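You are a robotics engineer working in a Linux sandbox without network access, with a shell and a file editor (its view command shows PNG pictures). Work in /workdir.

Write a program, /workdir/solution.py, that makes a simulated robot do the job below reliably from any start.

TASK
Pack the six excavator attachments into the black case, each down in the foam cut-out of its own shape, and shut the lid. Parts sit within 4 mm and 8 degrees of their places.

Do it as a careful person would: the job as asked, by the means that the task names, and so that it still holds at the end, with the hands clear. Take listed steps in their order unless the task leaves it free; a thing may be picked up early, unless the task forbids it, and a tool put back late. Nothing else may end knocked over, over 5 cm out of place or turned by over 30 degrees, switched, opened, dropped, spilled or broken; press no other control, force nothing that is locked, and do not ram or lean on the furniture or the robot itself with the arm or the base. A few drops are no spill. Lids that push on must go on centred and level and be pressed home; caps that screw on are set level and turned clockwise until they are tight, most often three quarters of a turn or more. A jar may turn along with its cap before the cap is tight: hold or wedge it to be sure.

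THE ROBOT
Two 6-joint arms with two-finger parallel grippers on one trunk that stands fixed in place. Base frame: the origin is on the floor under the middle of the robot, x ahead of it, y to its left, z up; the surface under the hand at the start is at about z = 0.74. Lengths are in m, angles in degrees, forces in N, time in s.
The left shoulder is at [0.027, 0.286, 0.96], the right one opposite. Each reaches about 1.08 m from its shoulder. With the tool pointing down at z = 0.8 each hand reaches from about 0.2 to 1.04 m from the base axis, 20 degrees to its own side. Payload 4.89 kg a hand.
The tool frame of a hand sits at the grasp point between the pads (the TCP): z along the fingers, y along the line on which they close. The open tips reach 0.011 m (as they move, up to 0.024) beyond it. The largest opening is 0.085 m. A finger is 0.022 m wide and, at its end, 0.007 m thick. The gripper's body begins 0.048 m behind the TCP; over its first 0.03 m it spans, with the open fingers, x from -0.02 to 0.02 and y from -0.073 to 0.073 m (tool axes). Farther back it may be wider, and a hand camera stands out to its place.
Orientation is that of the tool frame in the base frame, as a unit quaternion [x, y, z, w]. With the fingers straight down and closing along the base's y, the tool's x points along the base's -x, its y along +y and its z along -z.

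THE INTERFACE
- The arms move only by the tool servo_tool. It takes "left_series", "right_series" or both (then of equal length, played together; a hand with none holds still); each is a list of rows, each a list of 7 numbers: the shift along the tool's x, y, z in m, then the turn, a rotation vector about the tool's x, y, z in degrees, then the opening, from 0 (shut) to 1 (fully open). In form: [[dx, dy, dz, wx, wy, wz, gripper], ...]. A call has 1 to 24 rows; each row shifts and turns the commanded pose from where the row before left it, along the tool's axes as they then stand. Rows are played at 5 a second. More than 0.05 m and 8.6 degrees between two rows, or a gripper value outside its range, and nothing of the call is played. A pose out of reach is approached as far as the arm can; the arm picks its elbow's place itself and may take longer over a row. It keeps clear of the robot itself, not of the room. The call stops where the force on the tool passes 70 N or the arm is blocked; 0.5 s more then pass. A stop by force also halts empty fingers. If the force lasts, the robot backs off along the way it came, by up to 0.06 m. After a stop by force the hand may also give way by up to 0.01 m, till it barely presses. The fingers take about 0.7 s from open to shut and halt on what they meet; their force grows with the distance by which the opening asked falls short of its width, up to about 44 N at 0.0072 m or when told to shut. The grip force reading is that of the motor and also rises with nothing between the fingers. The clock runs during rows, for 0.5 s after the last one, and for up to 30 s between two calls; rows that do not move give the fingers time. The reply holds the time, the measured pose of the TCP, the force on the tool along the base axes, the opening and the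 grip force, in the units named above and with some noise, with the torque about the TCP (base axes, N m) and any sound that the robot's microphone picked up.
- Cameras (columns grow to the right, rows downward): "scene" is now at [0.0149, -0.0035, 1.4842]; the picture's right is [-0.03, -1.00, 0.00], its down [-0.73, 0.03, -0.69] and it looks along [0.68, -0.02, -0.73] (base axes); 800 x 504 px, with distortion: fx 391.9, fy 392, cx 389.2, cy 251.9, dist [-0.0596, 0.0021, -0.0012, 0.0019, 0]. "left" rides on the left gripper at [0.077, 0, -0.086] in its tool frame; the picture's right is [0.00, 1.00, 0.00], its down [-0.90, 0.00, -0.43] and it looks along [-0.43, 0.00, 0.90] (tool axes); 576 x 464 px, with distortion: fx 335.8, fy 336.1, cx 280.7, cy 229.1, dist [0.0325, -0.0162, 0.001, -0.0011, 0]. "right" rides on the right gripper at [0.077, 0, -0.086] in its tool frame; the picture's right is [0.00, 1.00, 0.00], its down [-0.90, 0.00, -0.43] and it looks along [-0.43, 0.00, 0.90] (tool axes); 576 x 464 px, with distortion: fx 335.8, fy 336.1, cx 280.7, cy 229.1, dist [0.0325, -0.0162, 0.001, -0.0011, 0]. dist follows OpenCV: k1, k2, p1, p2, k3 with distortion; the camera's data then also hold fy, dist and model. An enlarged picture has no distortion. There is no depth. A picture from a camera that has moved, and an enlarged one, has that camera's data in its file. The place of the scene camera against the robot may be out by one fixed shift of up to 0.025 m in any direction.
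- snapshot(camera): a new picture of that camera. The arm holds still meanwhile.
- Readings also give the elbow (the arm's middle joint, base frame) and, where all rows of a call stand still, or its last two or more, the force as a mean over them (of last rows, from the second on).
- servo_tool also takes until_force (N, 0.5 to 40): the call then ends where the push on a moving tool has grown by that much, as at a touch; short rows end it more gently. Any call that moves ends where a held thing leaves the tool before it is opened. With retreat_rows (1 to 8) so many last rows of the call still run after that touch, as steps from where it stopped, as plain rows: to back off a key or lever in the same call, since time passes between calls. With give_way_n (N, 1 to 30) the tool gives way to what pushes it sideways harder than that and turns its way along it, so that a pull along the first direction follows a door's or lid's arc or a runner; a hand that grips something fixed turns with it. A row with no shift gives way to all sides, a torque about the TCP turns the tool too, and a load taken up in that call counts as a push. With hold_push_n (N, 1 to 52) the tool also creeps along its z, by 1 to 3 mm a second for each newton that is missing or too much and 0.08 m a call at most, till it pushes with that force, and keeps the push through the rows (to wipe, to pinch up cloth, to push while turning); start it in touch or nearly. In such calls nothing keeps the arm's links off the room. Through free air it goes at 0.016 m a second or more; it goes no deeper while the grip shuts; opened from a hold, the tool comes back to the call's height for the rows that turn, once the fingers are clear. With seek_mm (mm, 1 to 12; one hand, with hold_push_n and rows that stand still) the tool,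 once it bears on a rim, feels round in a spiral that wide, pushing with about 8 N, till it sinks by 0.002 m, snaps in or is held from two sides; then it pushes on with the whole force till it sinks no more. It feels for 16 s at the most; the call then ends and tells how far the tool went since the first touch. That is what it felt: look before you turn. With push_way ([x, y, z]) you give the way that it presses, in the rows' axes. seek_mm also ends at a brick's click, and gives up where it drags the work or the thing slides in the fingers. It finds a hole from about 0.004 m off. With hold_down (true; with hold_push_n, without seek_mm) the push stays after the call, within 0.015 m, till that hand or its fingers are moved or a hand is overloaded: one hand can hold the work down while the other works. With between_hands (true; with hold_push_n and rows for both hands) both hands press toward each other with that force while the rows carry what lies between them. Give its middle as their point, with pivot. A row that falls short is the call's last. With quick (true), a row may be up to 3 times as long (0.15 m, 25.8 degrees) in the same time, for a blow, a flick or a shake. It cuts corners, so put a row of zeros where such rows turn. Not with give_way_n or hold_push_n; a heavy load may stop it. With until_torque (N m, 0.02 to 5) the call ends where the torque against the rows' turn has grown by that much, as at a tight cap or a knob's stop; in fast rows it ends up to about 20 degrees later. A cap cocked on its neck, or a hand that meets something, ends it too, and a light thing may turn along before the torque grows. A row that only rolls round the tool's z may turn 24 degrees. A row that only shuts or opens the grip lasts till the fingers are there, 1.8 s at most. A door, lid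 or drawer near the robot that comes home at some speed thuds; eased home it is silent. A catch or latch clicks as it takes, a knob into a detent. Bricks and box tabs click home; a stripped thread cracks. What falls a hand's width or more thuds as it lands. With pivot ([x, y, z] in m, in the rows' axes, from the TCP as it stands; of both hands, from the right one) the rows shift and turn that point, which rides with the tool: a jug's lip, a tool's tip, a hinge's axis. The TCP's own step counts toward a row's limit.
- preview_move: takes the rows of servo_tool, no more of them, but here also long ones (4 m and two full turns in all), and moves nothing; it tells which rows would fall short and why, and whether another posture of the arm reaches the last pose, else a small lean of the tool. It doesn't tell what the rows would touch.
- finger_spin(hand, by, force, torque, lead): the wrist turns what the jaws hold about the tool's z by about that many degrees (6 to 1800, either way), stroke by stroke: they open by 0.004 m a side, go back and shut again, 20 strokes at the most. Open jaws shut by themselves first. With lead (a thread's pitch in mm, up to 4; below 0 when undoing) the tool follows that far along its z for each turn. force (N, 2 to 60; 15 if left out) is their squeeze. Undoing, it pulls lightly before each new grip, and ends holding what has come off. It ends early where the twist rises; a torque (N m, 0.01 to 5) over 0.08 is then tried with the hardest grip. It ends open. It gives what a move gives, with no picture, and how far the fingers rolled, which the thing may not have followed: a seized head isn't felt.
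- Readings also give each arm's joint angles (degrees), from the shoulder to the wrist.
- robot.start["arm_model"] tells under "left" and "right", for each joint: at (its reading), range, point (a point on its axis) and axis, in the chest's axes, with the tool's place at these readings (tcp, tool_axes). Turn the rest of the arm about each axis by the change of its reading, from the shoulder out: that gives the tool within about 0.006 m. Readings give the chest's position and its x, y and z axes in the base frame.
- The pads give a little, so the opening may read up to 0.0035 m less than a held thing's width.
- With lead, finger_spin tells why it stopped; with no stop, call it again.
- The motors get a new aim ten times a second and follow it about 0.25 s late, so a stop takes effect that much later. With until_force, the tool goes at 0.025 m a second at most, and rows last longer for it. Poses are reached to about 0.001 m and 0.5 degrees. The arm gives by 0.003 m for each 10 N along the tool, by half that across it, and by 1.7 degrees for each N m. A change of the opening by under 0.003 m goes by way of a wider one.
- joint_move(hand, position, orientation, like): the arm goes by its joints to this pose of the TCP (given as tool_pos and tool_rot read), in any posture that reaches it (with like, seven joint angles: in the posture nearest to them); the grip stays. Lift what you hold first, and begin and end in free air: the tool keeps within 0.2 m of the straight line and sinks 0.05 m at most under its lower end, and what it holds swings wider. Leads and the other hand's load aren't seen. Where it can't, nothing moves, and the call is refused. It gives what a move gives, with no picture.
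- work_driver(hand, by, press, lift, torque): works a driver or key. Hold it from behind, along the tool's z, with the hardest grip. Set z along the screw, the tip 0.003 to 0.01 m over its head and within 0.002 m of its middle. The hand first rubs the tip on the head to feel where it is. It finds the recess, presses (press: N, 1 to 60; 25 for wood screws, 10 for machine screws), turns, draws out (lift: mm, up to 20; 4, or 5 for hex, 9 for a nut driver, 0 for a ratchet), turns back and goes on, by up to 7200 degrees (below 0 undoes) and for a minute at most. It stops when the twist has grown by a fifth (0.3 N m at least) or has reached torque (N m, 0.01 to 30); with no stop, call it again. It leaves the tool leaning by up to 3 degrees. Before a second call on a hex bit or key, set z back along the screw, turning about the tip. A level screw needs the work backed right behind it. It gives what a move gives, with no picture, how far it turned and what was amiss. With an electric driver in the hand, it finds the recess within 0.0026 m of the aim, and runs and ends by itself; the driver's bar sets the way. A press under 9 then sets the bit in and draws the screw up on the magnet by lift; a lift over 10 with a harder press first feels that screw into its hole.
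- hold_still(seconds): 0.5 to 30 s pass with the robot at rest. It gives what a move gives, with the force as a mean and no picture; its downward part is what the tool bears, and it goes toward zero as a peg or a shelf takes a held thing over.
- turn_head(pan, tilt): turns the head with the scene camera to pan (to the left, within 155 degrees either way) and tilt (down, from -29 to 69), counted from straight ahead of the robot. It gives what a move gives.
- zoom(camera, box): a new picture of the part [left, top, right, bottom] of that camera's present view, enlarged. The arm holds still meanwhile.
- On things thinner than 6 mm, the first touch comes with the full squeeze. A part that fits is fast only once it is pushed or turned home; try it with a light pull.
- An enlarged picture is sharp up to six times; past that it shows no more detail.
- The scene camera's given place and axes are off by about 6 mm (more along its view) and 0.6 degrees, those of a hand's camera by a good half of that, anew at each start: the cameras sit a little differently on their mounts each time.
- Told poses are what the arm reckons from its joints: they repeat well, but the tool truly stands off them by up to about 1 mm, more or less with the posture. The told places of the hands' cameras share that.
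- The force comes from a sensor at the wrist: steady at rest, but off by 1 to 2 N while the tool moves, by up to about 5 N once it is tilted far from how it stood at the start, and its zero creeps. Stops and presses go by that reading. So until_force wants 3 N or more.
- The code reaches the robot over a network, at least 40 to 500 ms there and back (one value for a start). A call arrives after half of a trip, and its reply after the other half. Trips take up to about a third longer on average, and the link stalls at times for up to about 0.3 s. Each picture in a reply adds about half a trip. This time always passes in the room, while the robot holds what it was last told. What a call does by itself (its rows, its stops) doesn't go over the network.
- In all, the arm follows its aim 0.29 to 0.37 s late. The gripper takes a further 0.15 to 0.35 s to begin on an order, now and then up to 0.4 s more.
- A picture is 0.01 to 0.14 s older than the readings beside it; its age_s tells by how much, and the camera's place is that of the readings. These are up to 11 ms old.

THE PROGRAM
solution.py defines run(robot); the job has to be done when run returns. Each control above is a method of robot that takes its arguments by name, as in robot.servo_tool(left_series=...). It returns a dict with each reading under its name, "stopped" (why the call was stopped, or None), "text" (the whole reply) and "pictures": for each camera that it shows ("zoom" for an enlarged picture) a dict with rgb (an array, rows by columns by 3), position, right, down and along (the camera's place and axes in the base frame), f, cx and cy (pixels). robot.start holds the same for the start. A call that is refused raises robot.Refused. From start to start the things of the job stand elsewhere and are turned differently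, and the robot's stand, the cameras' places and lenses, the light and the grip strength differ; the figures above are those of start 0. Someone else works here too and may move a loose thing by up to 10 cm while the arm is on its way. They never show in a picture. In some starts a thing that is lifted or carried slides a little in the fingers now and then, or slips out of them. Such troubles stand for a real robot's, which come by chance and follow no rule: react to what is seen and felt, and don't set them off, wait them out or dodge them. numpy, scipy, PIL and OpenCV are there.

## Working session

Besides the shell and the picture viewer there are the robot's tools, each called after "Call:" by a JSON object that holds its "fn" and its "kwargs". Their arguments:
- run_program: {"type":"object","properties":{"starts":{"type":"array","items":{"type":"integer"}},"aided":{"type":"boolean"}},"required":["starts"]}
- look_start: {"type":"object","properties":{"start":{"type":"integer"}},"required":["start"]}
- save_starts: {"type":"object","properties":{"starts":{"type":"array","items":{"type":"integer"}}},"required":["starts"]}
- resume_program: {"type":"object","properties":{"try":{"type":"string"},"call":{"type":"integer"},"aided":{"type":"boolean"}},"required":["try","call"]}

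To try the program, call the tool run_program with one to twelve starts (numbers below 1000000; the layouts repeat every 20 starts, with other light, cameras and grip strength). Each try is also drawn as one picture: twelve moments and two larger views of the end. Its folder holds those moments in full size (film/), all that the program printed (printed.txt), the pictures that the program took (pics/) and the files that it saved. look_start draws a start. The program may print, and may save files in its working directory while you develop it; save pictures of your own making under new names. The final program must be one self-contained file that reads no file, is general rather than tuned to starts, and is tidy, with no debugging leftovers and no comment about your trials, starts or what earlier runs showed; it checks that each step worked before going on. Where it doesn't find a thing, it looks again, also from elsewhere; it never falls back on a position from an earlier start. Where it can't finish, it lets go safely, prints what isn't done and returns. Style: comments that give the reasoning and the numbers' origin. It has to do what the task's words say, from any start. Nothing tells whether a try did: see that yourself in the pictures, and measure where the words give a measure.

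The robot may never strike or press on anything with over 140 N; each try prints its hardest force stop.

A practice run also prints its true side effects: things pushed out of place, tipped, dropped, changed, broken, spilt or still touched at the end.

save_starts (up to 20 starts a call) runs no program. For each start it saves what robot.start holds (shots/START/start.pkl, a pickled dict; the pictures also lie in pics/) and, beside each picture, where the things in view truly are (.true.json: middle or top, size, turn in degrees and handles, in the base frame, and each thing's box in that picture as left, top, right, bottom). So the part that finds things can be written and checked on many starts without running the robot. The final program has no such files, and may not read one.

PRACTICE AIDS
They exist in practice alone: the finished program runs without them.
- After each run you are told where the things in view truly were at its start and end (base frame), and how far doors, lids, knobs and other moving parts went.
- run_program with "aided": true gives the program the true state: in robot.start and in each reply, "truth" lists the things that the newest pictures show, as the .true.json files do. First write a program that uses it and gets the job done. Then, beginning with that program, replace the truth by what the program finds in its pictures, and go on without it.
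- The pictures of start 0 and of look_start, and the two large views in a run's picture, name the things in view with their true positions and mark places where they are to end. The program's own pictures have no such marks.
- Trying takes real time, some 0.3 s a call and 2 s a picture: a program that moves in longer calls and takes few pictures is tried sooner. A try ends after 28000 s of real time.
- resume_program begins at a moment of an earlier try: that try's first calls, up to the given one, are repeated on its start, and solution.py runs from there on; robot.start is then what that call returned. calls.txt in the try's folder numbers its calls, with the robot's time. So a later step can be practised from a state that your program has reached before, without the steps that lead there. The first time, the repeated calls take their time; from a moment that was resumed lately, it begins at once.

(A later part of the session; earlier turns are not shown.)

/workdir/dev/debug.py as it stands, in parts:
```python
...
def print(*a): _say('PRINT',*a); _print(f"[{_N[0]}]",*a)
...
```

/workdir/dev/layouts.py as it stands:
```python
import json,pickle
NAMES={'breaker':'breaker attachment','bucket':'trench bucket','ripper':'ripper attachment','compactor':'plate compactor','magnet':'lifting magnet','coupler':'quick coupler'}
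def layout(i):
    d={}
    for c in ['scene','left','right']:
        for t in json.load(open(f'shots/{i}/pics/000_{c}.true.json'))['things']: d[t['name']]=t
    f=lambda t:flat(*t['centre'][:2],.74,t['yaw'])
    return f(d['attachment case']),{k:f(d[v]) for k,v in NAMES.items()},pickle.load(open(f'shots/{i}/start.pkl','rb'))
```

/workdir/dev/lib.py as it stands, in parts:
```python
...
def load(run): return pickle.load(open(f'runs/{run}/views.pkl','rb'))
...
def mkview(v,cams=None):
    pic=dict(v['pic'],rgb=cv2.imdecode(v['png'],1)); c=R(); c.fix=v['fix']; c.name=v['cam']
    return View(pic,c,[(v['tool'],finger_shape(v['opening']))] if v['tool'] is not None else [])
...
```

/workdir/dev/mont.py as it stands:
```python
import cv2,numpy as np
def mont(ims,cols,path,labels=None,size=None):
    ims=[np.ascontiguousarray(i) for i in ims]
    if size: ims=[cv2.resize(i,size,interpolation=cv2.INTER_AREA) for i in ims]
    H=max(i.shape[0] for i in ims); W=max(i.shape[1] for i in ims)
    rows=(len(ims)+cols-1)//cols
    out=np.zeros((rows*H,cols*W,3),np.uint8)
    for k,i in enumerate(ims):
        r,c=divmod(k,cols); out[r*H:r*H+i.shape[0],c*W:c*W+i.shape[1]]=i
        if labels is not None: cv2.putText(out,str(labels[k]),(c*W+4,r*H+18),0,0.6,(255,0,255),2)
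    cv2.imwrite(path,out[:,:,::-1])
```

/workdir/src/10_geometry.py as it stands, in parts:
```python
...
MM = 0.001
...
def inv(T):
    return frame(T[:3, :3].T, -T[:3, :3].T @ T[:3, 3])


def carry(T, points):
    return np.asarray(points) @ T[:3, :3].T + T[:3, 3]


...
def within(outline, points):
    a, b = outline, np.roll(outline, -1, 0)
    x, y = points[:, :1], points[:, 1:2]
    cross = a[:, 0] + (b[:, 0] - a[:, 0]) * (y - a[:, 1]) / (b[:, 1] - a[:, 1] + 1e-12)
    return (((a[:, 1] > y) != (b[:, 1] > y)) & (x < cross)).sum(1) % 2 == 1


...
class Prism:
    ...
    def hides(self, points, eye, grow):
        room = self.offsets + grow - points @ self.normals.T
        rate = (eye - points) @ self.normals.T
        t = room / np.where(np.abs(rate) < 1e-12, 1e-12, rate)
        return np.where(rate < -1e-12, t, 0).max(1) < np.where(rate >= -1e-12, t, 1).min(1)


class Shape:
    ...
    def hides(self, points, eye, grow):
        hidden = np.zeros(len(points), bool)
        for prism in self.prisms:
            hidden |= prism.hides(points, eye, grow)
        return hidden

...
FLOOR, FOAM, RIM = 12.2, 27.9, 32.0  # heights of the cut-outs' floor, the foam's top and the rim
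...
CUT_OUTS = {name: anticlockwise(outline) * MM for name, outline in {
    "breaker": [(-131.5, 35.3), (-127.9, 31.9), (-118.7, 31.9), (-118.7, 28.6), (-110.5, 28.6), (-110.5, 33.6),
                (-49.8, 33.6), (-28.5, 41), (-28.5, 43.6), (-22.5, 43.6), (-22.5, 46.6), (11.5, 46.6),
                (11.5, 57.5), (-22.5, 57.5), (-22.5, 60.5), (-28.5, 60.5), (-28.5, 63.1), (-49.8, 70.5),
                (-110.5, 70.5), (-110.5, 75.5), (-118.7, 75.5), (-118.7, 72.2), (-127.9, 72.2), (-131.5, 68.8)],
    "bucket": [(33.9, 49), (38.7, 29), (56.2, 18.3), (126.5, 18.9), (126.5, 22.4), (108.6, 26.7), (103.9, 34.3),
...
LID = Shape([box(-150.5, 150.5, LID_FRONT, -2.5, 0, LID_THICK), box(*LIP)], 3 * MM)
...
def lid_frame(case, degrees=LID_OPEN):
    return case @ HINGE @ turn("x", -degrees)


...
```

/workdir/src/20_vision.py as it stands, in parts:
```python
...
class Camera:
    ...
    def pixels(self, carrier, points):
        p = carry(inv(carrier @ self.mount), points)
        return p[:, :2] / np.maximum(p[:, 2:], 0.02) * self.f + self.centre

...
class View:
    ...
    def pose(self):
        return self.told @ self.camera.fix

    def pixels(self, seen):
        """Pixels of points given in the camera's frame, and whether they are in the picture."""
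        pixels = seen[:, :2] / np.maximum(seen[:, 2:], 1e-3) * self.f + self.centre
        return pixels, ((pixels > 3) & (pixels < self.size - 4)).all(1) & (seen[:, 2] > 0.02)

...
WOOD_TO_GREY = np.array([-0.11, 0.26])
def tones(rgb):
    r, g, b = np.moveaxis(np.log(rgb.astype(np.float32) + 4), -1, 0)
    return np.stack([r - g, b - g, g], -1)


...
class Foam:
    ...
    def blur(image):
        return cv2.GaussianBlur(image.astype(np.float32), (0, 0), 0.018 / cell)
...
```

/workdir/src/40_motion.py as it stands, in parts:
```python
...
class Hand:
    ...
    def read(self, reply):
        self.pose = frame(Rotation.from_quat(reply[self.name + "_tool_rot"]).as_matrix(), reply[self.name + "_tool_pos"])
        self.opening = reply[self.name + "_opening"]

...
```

Call:
{"fn": "run_program", "kwargs": {"starts": [3,4,5,9,10,11], "aided": true}}

```text
start 3: the program ran to its end; ended at 271 s after 119 calls; force stops 0; side effects: none; picture: runs/009_start3/film.png
truly, at the start (base frame, m): attachment case middle [0.655, 0.03, 0.756], turned -59.0 degrees; breaker attachment middle [0.583, 0.345, 0.756], turned 56.0 degrees; trench bucket middle [0.451, -0.335, 0.757], turned -92.0 degrees; ripper attachment middle [0.722, -0.249, 0.756], turned 75.0 degrees; plate compactor middle [0.55, -0.218, 0.763], turned 60.0 degrees; lifting magnet middle [0.475, 0.327, 0.762], turned -101.0 degrees; quick coupler middle [0.52, 0.488, 0.756], turned 54.0 degrees; attachment case lid middle [0.788, 0.109, 0.874], turned to 100.0 degrees (shut 0.0, open 100.0); cross screwdriver middle [0.66, 0.664, 0.841], turned -90.0 degrees
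truly, at the end (base frame, m): attachment case middle [0.655, 0.03, 0.756], turned -59.0 degrees; breaker attachment middle [0.786, -0.081, 0.788], turned -80.0 degrees; trench bucket middle [0.511, -0.308, 0.757], turned -90.0 degrees; ripper attachment middle [0.566, 0.033, 0.786], turned -11.0 degrees; plate compactor middle [0.522, -0.074, 0.762], turned 28.0 degrees; lifting magnet middle [0.551, 0.228, 0.759], turned -152.0 degrees; quick coupler middle [0.673, -0.093, 0.768], turned 31.0 degrees; cross screwdriver middle [0.66, 0.664, 0.841], turned -90.0 degrees; electric cross screwdriver middle [0.659, 0.748, 0.899], turned -90.0 degrees; blue elbow middle [0.465, 0.664, 0.766], turned -90.0 degrees; relief valve middle [0.47, 0.706, 0.767], turned -90.0 degrees; way bar (green end pushed in: it drives in; red: o middle [0.654, 0.748, 0.848], slid to 0.005 (shut -0.005, open 0.005); pressure gauge middle [0.47, 0.752, 0.766], turned -90.0 degrees; fitting block middle [0.47, 0.73, 0.751], turned -90.0 degrees; bracket screw middle [0.55, 0.74, 0.76], turned -90.0 degrees
truly, parts that move: attachment case lid turns from 0 (shut) to 100 (open) degrees: 100 at the start, 100 to 100 on the way, 100 at the end; way bar (green end pushed in: it drives in; red: o slides from -5 (shut) to 5 (open) mm: 5 at the start, 5 to 5 on the way, 5 at the end; electric cross screwdriver shaft turns from 0 (shut) to 360 (open) degrees: 0 at the start, 0 to 0 on the way, 0 at the end
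magnet [-156.    5.] -> [-222.   12.   19.] -152.0 137
compactor [  -8. -137.] -> [  22. -168.   22.] 28.0 92
ripper [-48. -65.] -> [-47. -75.  46.] -11.0 5
breaker [165.  56.] -> [163.  56.  48.] -80.0 0
setback the bucket could not be gripped
real 375 cpu 22

start 4: the program ran to its end; ended at 290 s after 136 calls; force stops 0; side effects: none; picture: runs/009_start4/film.png
truly, at the start (base frame, m): attachment case middle [0.758, -0.147, 0.756], turned 12.0 degrees; breaker attachment middle [0.617, 0.181, 0.756], turned -95.0 degrees; trench bucket middle [0.727, -0.418, 0.757], turned -102.0 degrees; ripper attachment middle [0.529, -0.285, 0.756], turned -102.0 degrees; plate compactor middle [0.504, -0.472, 0.763], turned -121.0 degrees; lifting magnet middle [0.491, 0.186, 0.762], turned -37.0 degrees; quick coupler middle [0.71, 0.117, 0.756], turned 2.0 degrees; attachment case lid middle [0.725, 0.005, 0.874], turned to 100.0 degrees (shut 0.0, open 100.0)
truly, at the end (base frame, m): attachment case middle [0.758, -0.147, 0.756], turned 12.0 degrees; breaker attachment middle [0.84, -0.124, 0.784], turned -35.0 degrees; trench bucket middle [1.009, -0.081, 0.757], turned -96.0 degrees; ripper attachment middle [0.872, -0.287, 0.763], turned -169.0 degrees; plate compactor middle [0.673, -0.268, 0.795], turned 56.0 degrees; lifting magnet middle [0.981, -0.263, 0.759], turned 144.0 degrees; quick coupler middle [0.585, -0.2, 0.768], turned 66.0 degrees; electric cross screwdriver middle [0.709, 0.598, 0.899], turned -90.0 degrees; relief valve middle [0.52, 0.556, 0.767], turned -90.0 degrees; pressure gauge middle [0.52, 0.602, 0.766], turned -90.0 degrees; blue elbow middle [0.515, 0.514, 0.766], turned -90.0 degrees; red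 elbow middle [0.515, 0.646, 0.766], turned -90.0 degrees; cross screwdriver middle [0.71, 0.514, 0.841], turned -90.0 degrees; fitting block middle [0.52, 0.58, 0.751], turned -90.0 degrees; way bar (green end pushed in: it drives in; red: o middle [0.704, 0.598, 0.848], slid to 0.005 (shut -0.005, open 0.005); bracket screw middle [0.6, 0.59, 0.76], turned -90.0 degrees
truly, parts that move: attachment case lid turns from 0 (shut) to 100 (open) degrees: 100 at the start, 100 to 100 on the way, 100 at the end; way bar (green end pushed in: it drives in; red: o slides from -5 (shut) to 5 (open) mm: 5 at the start, 5 to 5 on the way, 5 at the end; electric cross screwdriver shaft turns from 0 (shut) to 360 (open) degrees: 0 at the start, 0 to 0 on the way, 0 at the end
bucket [181. -24.] -> [259.  11.  17.] -96.0 180
compactor [-111. -101.] -> [-109. -100.   55.] 56.0 0
coupler [-177.   -9.] -> [-181.  -15.   28.] 66.0 38
breaker [85.  5.] -> [85.  5. 44.] -35.0 0
ripper [ 126. -109.] -> [  81. -161.   23.] -169.0 90
magnet [ 158. -114.] -> [ 193. -161.   19.] 144.0 137
real 403 cpu 24

start 5: the program ran to its end; ended at 249 s after 113 calls; force stops 0; side effects: none; picture: runs/009_start5/film.png
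truly, at the start (base frame, m): attachment case middle [0.786, 0.117, 0.756], turned -80.0 degrees; breaker attachment middle [0.612, 0.33, 0.756], turned 2.0 degrees; trench bucket middle [0.57, -0.241, 0.757], turned 73.0 degrees; ripper attachment middle [0.733, -0.197, 0.756], turned 36.0 degrees; plate compactor middle [0.672, -0.332, 0.763], turned -129.0 degrees; lifting magnet middle [0.585, -0.033, 0.762], turned -25.0 degrees; quick coupler middle [0.711, 0.441, 0.756], turned -51.0 degrees; cross screwdriver middle [0.76, 0.664, 0.841], turned -90.0 degrees; attachment case lid middle [0.939, 0.144, 0.874], turned to 100.0 degrees (shut 0.0, open 100.0); blue elbow middle [0.565, 0.664, 0.766], turned -90.0 degrees; electric cross screwdriver middle [0.759, 0.748, 0.899], turned -90.0 degrees; relief valve middle [0.57, 0.706, 0.767], turned -90.0 degrees; tool block middle [0.76, 0.705, 0.775], turned -90.0 degrees; way bar (green end pushed in: it drives in; red: o middle [0.754, 0.748, 0.848], slid to 0.005 (shut -0.005, open 0.005)
truly, at the end (base frame, m): attachment case middle [0.786, 0.117, 0.756], turned -80.0 degrees; breaker attachment middle [0.608, 0.246, 0.766], turned -16.0 degrees; trench bucket middle [0.704, 0.276, 0.777], turned -50.0 degrees; ripper attachment middle [0.705, 0.056, 0.787], turned -45.0 degrees; plate compactor middle [0.738, 0.135, 0.775], turned -170.0 degrees; lifting magnet middle [0.585, -0.033, 0.762], turned -25.0 degrees; quick coupler middle [0.624, 0.182, 0.765], turned 102.0 degrees; blue elbow middle [0.565, 0.664, 0.766], turned -90.0 degrees; relief valve middle [0.57, 0.706, 0.767], turned -90.0 degrees; pressure gauge middle [0.57, 0.752, 0.766], turned -90.0 degrees
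truly, parts that move: attachment case lid turns from 0 (shut) to 100 (open) degrees: 100 at the start, 100 to 100 on the way, 100 at the end; way bar (green end pushed in: it drives in; red: o slides from -5 (shut) to 5 (open) mm: 5 at the start, 5 to 5 on the way, 5 at the end; electric cross screwdriver shaft turns from 0 (shut) to 360 (open) degrees: 0 at the start, 0 to 0 on the way, 0 at the end
ripper [ 53. -96.] -> [ 47. -91.  47.] -45.0 13
setback no hand has room to take the magnet to its place
setback the left hand was stopped on its way
coupler [ -76. -112.] -> [ -91. -149.   25.] 102.0 90
bucket [-168.  -58.] -> [-170.  -54.   37.] -50.0 37
real 359 cpu 26

start 9: the program ran to its end; ended at 299 s after 127 calls; force stops 0; side effects: none; picture: runs/009_start9/film.png
truly, at the start (base frame, m): attachment case middle [0.699, 0.153, 0.756], turned -64.0 degrees; breaker attachment middle [0.79, 0.469, 0.756], turned -67.0 degrees; trench bucket middle [0.686, -0.097, 0.757], turned -84.0 degrees; ripper attachment middle [0.59, -0.112, 0.756], turned -100.0 degrees; plate compactor middle [0.651, -0.256, 0.763], turned -77.0 degrees; lifting magnet middle [0.63, 0.403, 0.762], turned 79.0 degrees; quick coupler middle [0.645, 0.506, 0.756], turned 69.0 degrees; attachment case lid middle [0.838, 0.222, 0.874], turned to 100.0 degrees (shut 0.0, open 100.0); cross screwdriver middle [0.76, 0.714, 0.841], turned -90.0 degrees; blue elbow middle [0.565, 0.714, 0.766], turned -90.0 degrees; relief valve middle [0.57, 0.756, 0.767], turned -90.0 degrees
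truly, at the end (base frame, m): attachment case middle [0.699, 0.153, 0.756], turned -64.0 degrees; breaker attachment middle [0.729, 0.059, 0.784], turned -41.0 degrees; trench bucket middle [0.577, 0.179, 0.789], turned -114.0 degrees; ripper attachment middle [0.59, -0.112, 0.756], turned -100.0 degrees; plate compactor middle [0.647, 0.158, 0.775], turned 26.0 degrees; lifting magnet middle [0.541, 0.05, 0.758], turned -141.0 degrees; quick coupler middle [0.589, 0.033, 0.767], turned 152.0 degrees; blue elbow middle [0.565, 0.714, 0.766], turned -90.0 degrees
truly, parts that move: attachment case lid turns from 0 (shut) to 100 (open) degrees: 100 at the start, 100 to 100 on the way, 100 at the end; way bar (green end pushed in: it drives in; red: o slides from -5 (shut) to 5 (open) mm: 5 at the start, 5 to 5 on the way, 5 at the end; electric cross screwdriver shaft turns from 0 (shut) to 360 (open) degrees: 0 at the start, 0 to 0 on the way, 0 at the end
magnet [  14. -128.] -> [  17. -185.   19.] -157.0 137
breaker [ 98. -15.] -> [ 97. -15.  44.] -41.0 0
coupler [ 47. -99.] -> [  58. -152.   27.] 152.0 142
setback the ripper is not where it was
bucket [ -78. -101.] -> [-78. -99.  49.] -114.0 6
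real 441 cpu 29

start 10: the program ran to its end; ended at 250 s after 118 calls; force stops 0; side effects: none; picture: runs/009_start10/film.png
truly, at the start (base frame, m): attachment case middle [0.767, 0.104, 0.756], turned -20.0 degrees; breaker attachment middle [0.767, 0.409, 0.756], turned 111.0 degrees; trench bucket middle [0.721, -0.258, 0.757], turned 58.0 degrees; ripper attachment middle [0.546, -0.269, 0.756], turned 158.0 degrees; plate compactor middle [0.614, -0.18, 0.763], turned 171.0 degrees; lifting magnet middle [0.535, 0.183, 0.762], turned 167.0 degrees; quick coupler middle [0.616, 0.373, 0.756], turned 29.0 degrees; attachment case lid middle [0.82, 0.25, 0.874], turned to 100.0 degrees (shut 0.0, open 100.0); cross screwdriver middle [0.76, 0.614, 0.841], turned -90.0 degrees; blue elbow middle [0.565, 0.614, 0.766], turned -90.0 degrees
truly, at the end (base frame, m): attachment case middle [0.767, 0.104, 0.756], turned -20.0 degrees; breaker attachment middle [0.662, 0.009, 0.756], turned -6.0 degrees; trench bucket middle [0.666, 0.151, 0.787], turned -10.0 degrees; ripper attachment middle [0.87, -0.02, 0.787], turned 67.0 degrees; plate compactor middle [0.753, 0.003, 0.795], turned -62.0 degrees; lifting magnet middle [0.842, 0.127, 0.783], turned -133.0 degrees; quick coupler middle [0.66, 0.452, 0.756], turned 35.0 degrees; blue elbow middle [0.565, 0.614, 0.766], turned -90.0 degrees; relief valve middle [0.57, 0.656, 0.767], turned -90.0 degrees; pressure gauge middle [0.57, 0.702, 0.766], turned -90.0 degrees; electric cross screwdriver middle [0.759, 0.698, 0.899], turned -90.0 degrees; fitting block middle [0.57, 0.68, 0.751], turned -90.0 degrees; cross screwdriver middle [0.76, 0.614, 0.841], turned -90.0 degrees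; red elbow middle [0.565, 0.746, 0.766], turned -90.0 degrees
truly, parts that move: attachment case lid turns from 0 (shut) to 100 (open) degrees: 100 at the start, 100 to 100 on the way, 100 at the end; way bar (green end pushed in: it drives in; red: o slides from -5 (shut) to 5 (open) mm: 5 at the start, 5 to 5 on the way, 5 at the end
bucket [-117.    8.] -> [-110.   11.   47.] -10.0 3
setback the coupler could not be gripped
breaker [ -79. -105.] -> [ -65. -124.   16.] -6.0 0
ripper [139. -79.] -> [140. -81.  47.] 67.0 5
compactor [ 23. -99.] -> [ 22. -99.  55.] -62.0 0
magnet [74. 57.] -> [64. 48. 43.] -133.0 24
real 347 cpu 17

start 11: the program ran to its end; ended at 273 s after 141 calls; force stops 0; side effects: none; picture: runs/009_start11/film.png
truly, at the start (base frame, m): attachment case middle [0.717, 0.081, 0.756], turned -25.0 degrees; breaker attachment middle [0.506, 0.362, 0.756], turned 78.0 degrees; trench bucket middle [0.685, -0.16, 0.757], turned 68.0 degrees; ripper attachment middle [0.558, -0.153, 0.756], turned 35.0 degrees; plate compactor middle [0.788, -0.208, 0.763], turned 82.0 degrees; lifting magnet middle [0.69, 0.442, 0.762], turned 11.0 degrees; quick coupler middle [0.592, 0.415, 0.756], turned 114.0 degrees; attachment case lid middle [0.783, 0.221, 0.874], turned to 100.0 degrees (shut 0.0, open 100.0)
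truly, at the end (base frame, m): attachment case middle [0.717, 0.081, 0.756], turned -25.0 degrees; breaker attachment middle [0.752, -0.077, 0.756], turned -16.0 degrees; trench bucket middle [0.568, 0.052, 0.789], turned -50.0 degrees; ripper attachment middle [0.768, 0.108, 0.784], turned 99.0 degrees; plate compactor middle [0.875, -0.041, 0.763], turned 14.0 degrees; lifting magnet middle [0.73, 0.013, 0.774], turned -42.0 degrees; quick coupler middle [0.611, 0.169, 0.786], turned 36.0 degrees; blue elbow middle [0.515, 0.714, 0.766], turned -90.0 degrees; cross screwdriver middle [0.71, 0.714, 0.841], turned -90.0 degrees; relief valve middle [0.52, 0.756, 0.767], turned -90.0 degrees; electric cross screwdriver middle [0.709, 0.798, 0.899], turned -90.0 degrees
truly, parts that move: attachment case lid turns from 0 (shut) to 100 (open) degrees: 100 at the start, 100 to 100 on the way, 100 at the end
bucket [-125.  -87.] -> [-123.  -88.   49.] -50.0 0
coupler [-144.   28.] -> [-134.   35.   46.] 37.0 14
breaker [  88. -105.] -> [  98. -127.   16.] -16.0 0
ripper [33. 48.] -> [34. 48. 44.] 99.0 0
compactor [173. -29.] -> [194. -42.  23.] 14.0 0
real 398 cpu 21
```

```bash
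cd /workdir && grep -n -B3 "stopped on its way" runs/009_start5/trace.txt | cut -c1-260; grep -B3 "setback" runs/009_start5/trace.txt | tail -3 | cut -c1-250;  grep "stopped in\|leant" runs/009_start5/trace.txt | cut -c1-250; cat > tmp/a.py <<'E'
exec(open('dev/lib.py').read())
ims=[];lab=[]
for s in (3,4,5,9,10,11):
    d=load(f'009_start{s}')
    for k,v in enumerate(d['views']):
        if v.get('drop') and v['drop']!='all':
            t=v['truth'][NAMES[v['drop']]]
            if t['tilt']>10 or v['drop']=='bucket': ims.append(mkview(v).rgb); lab.append(f"{s}/{k} {v['drop']} {t['tilt']}")
print(len(ims)); mont(ims[:16],4,'tmp/a.png',lab,(400,322))
E
python3 tmp/a.py
```

```text
[ 65  144.8]    servo left 6 uf None pos [0.5905, 0.1607, 0.8505] F [-0.1, 0.5, -0.7] op 0.0 23.0 stopped in row 6 (left hand): the held thing left the tool; the commanded p 
16
```

View /workdir/tmp/a.png

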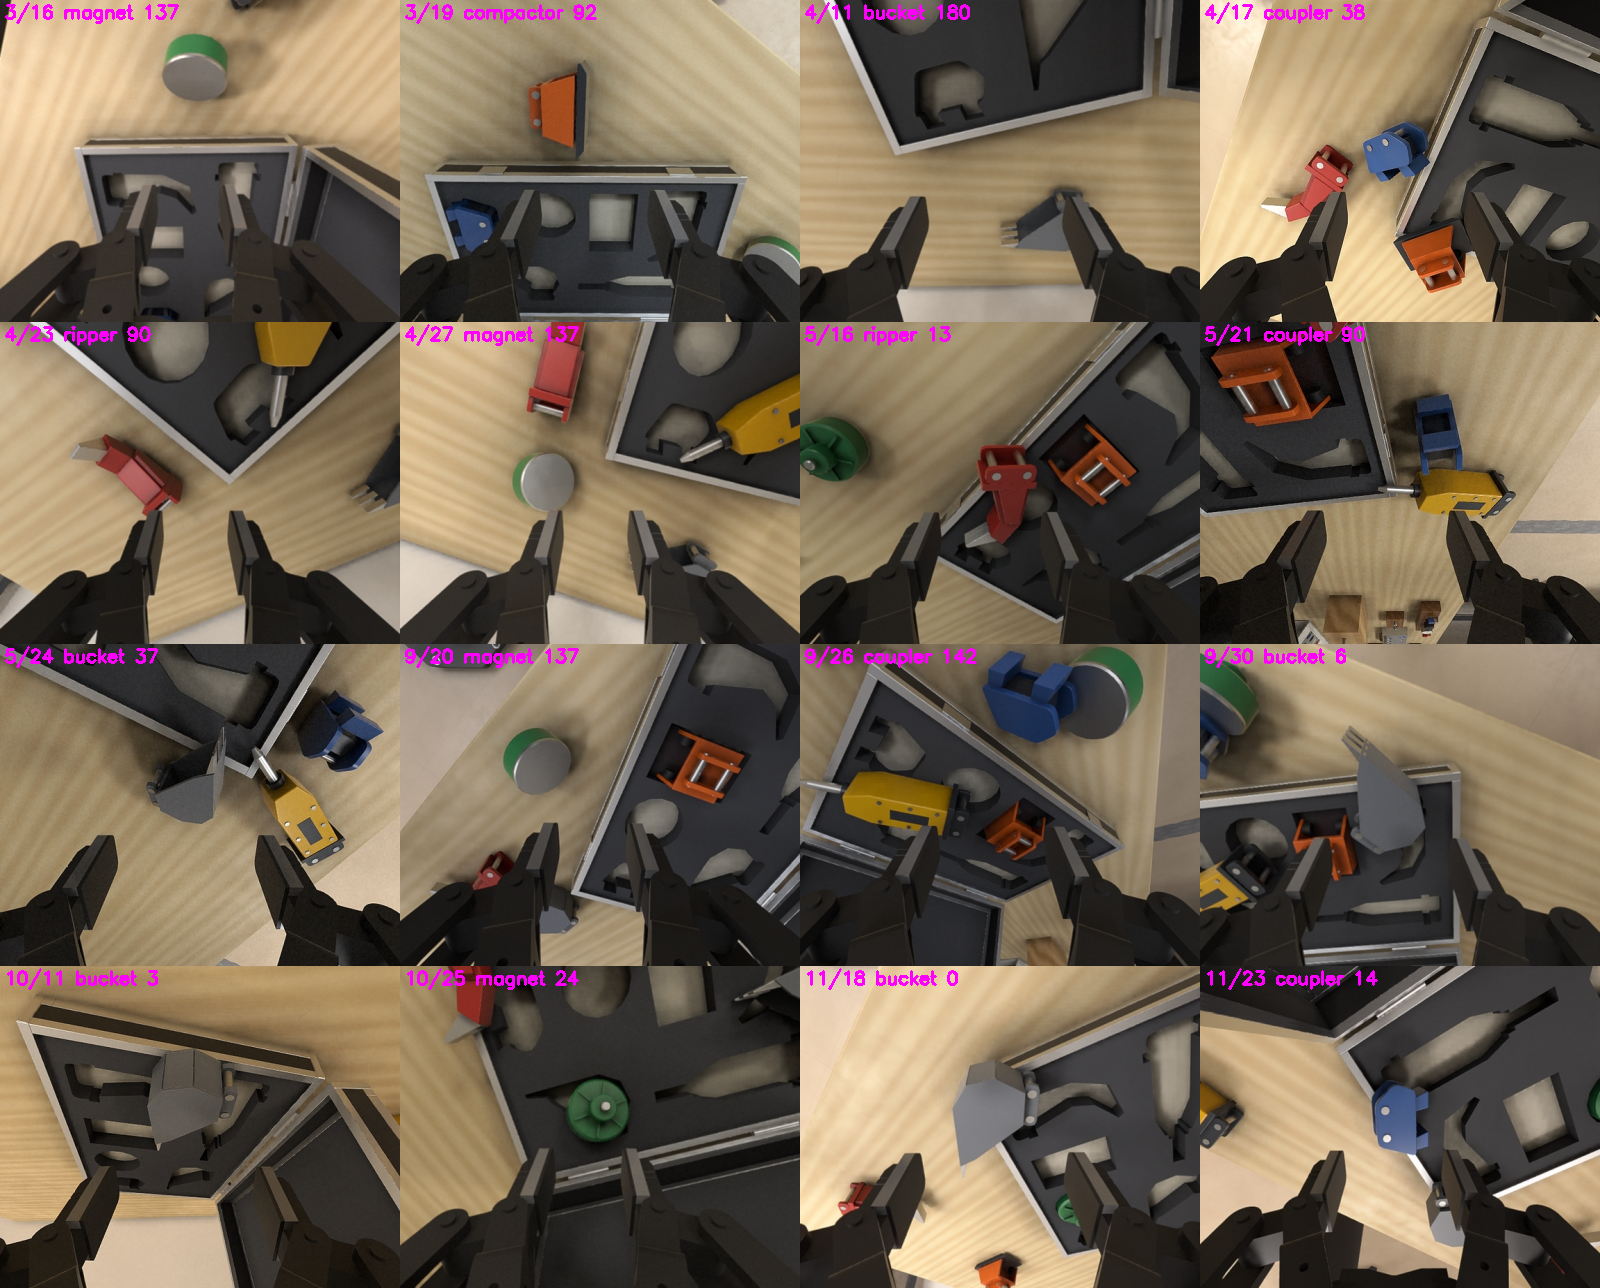

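```bash
cd /workdir && cat > tmp/a.py <<'E'
exec(open('dev/lib.py').read())
import os
rows={'foam':[],'floor':[],'bucket':[],'rim':[]}
for run in sorted(os.listdir('runs')):
    if run[:3] not in('008','009'): continue
    d=load(run); out=[]
    for k,v in enumerate(d['views']):
        if v['case'] is None: continue
        view=mkview(v); T=tones(cv2.blur(view.rgb,(3,3)))-view.wood; T[...,:2]-=WOOD_TO_GREY
        def samp(P):
            free=np.ones(len(P),bool)
            for w,b in view.own+[(lid_frame(v['case']),LID)]: free&=~b.hides(carry(inv(w),P),carry(inv(w),view.pose[:3,3]),.003)
            px,ok=view.pixels(carry(inv(view.pose),P[free])); px=np.round(px[ok]).astype(int); return T[px[:,1],px[:,0]]
        if not v['packed'] and k<9:
            g=np.array(list(itertools.product(np.arange(-.138,.139,.004),np.arange(-.093,.094,.004))))
            ins=np.any([within(c,g) for c in CUT_OUTS.values()],0)
            a=samp(carry(v['case'],np.c_[g[~ins],np.full((~ins).sum(),FOAM*MM)]))
            b=samp(carry(v['case'],np.c_[g[ins],np.full(ins.sum(),FLOOR*MM)]))
            if len(a)>300: rows['foam'].append(np.r_[np.median(a[:,:2],0),np.percentile(a[:,2],(10,50,90))]); b=b[b[:,2]>np.percentile(a[:,2],90)]; rows['floor'].append(np.r_[np.median(b[:,:2],0),np.percentile(b[:,2],(10,50,90))])
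        for f in v['fits']:
            if f[0]=='bucket' and f[3]>.75:
                a=samp(carry(f[2],np.c_[np.random.uniform(-.03,-.01,50),np.random.uniform(-.02,.01,50),np.full(50,.0338)]))
                if len(a)>20: rows['bucket'].append(np.r_[np.median(a[:,:2],0),np.percentile(a[:,2],(10,50,90))]); break
for k,r in rows.items():
    if r: print(k,len(r)); print(np.round(np.percentile(r,(0,10,50,90,100),axis=0),2))
E
python3 tmp/a.py
```

```text
foam 60
[[-0.03 -0.   -1.48 -1.28 -1.01]
 [-0.02  0.01 -1.44 -1.21 -0.99]
 [-0.01  0.02 -1.24 -1.06 -0.93]
 [ 0.    0.04 -1.09 -0.97 -0.85]
 [ 0.01  0.05 -1.03 -0.94 -0.28]]
floor 60
[[ 0.02 -0.14 -0.93 -0.62 -0.34]
 [ 0.03 -0.12 -0.88 -0.58 -0.31]
 [ 0.03 -0.11 -0.78 -0.41 -0.17]
 [ 0.04 -0.1  -0.63 -0.28 -0.09]
 [ 0.04 -0.08 -0.26 -0.19 -0.07]]
bucket 51
[[-0.05 -0.03 -1.   -0.84 -0.82]
 [-0.04 -0.   -0.87 -0.72 -0.68]
 [-0.02  0.02 -0.55 -0.54 -0.5 ]
 [-0.    0.04 -0.39 -0.33 -0.29]
 [ 0.02  0.05 -0.23 -0.23 -0.14]]
```

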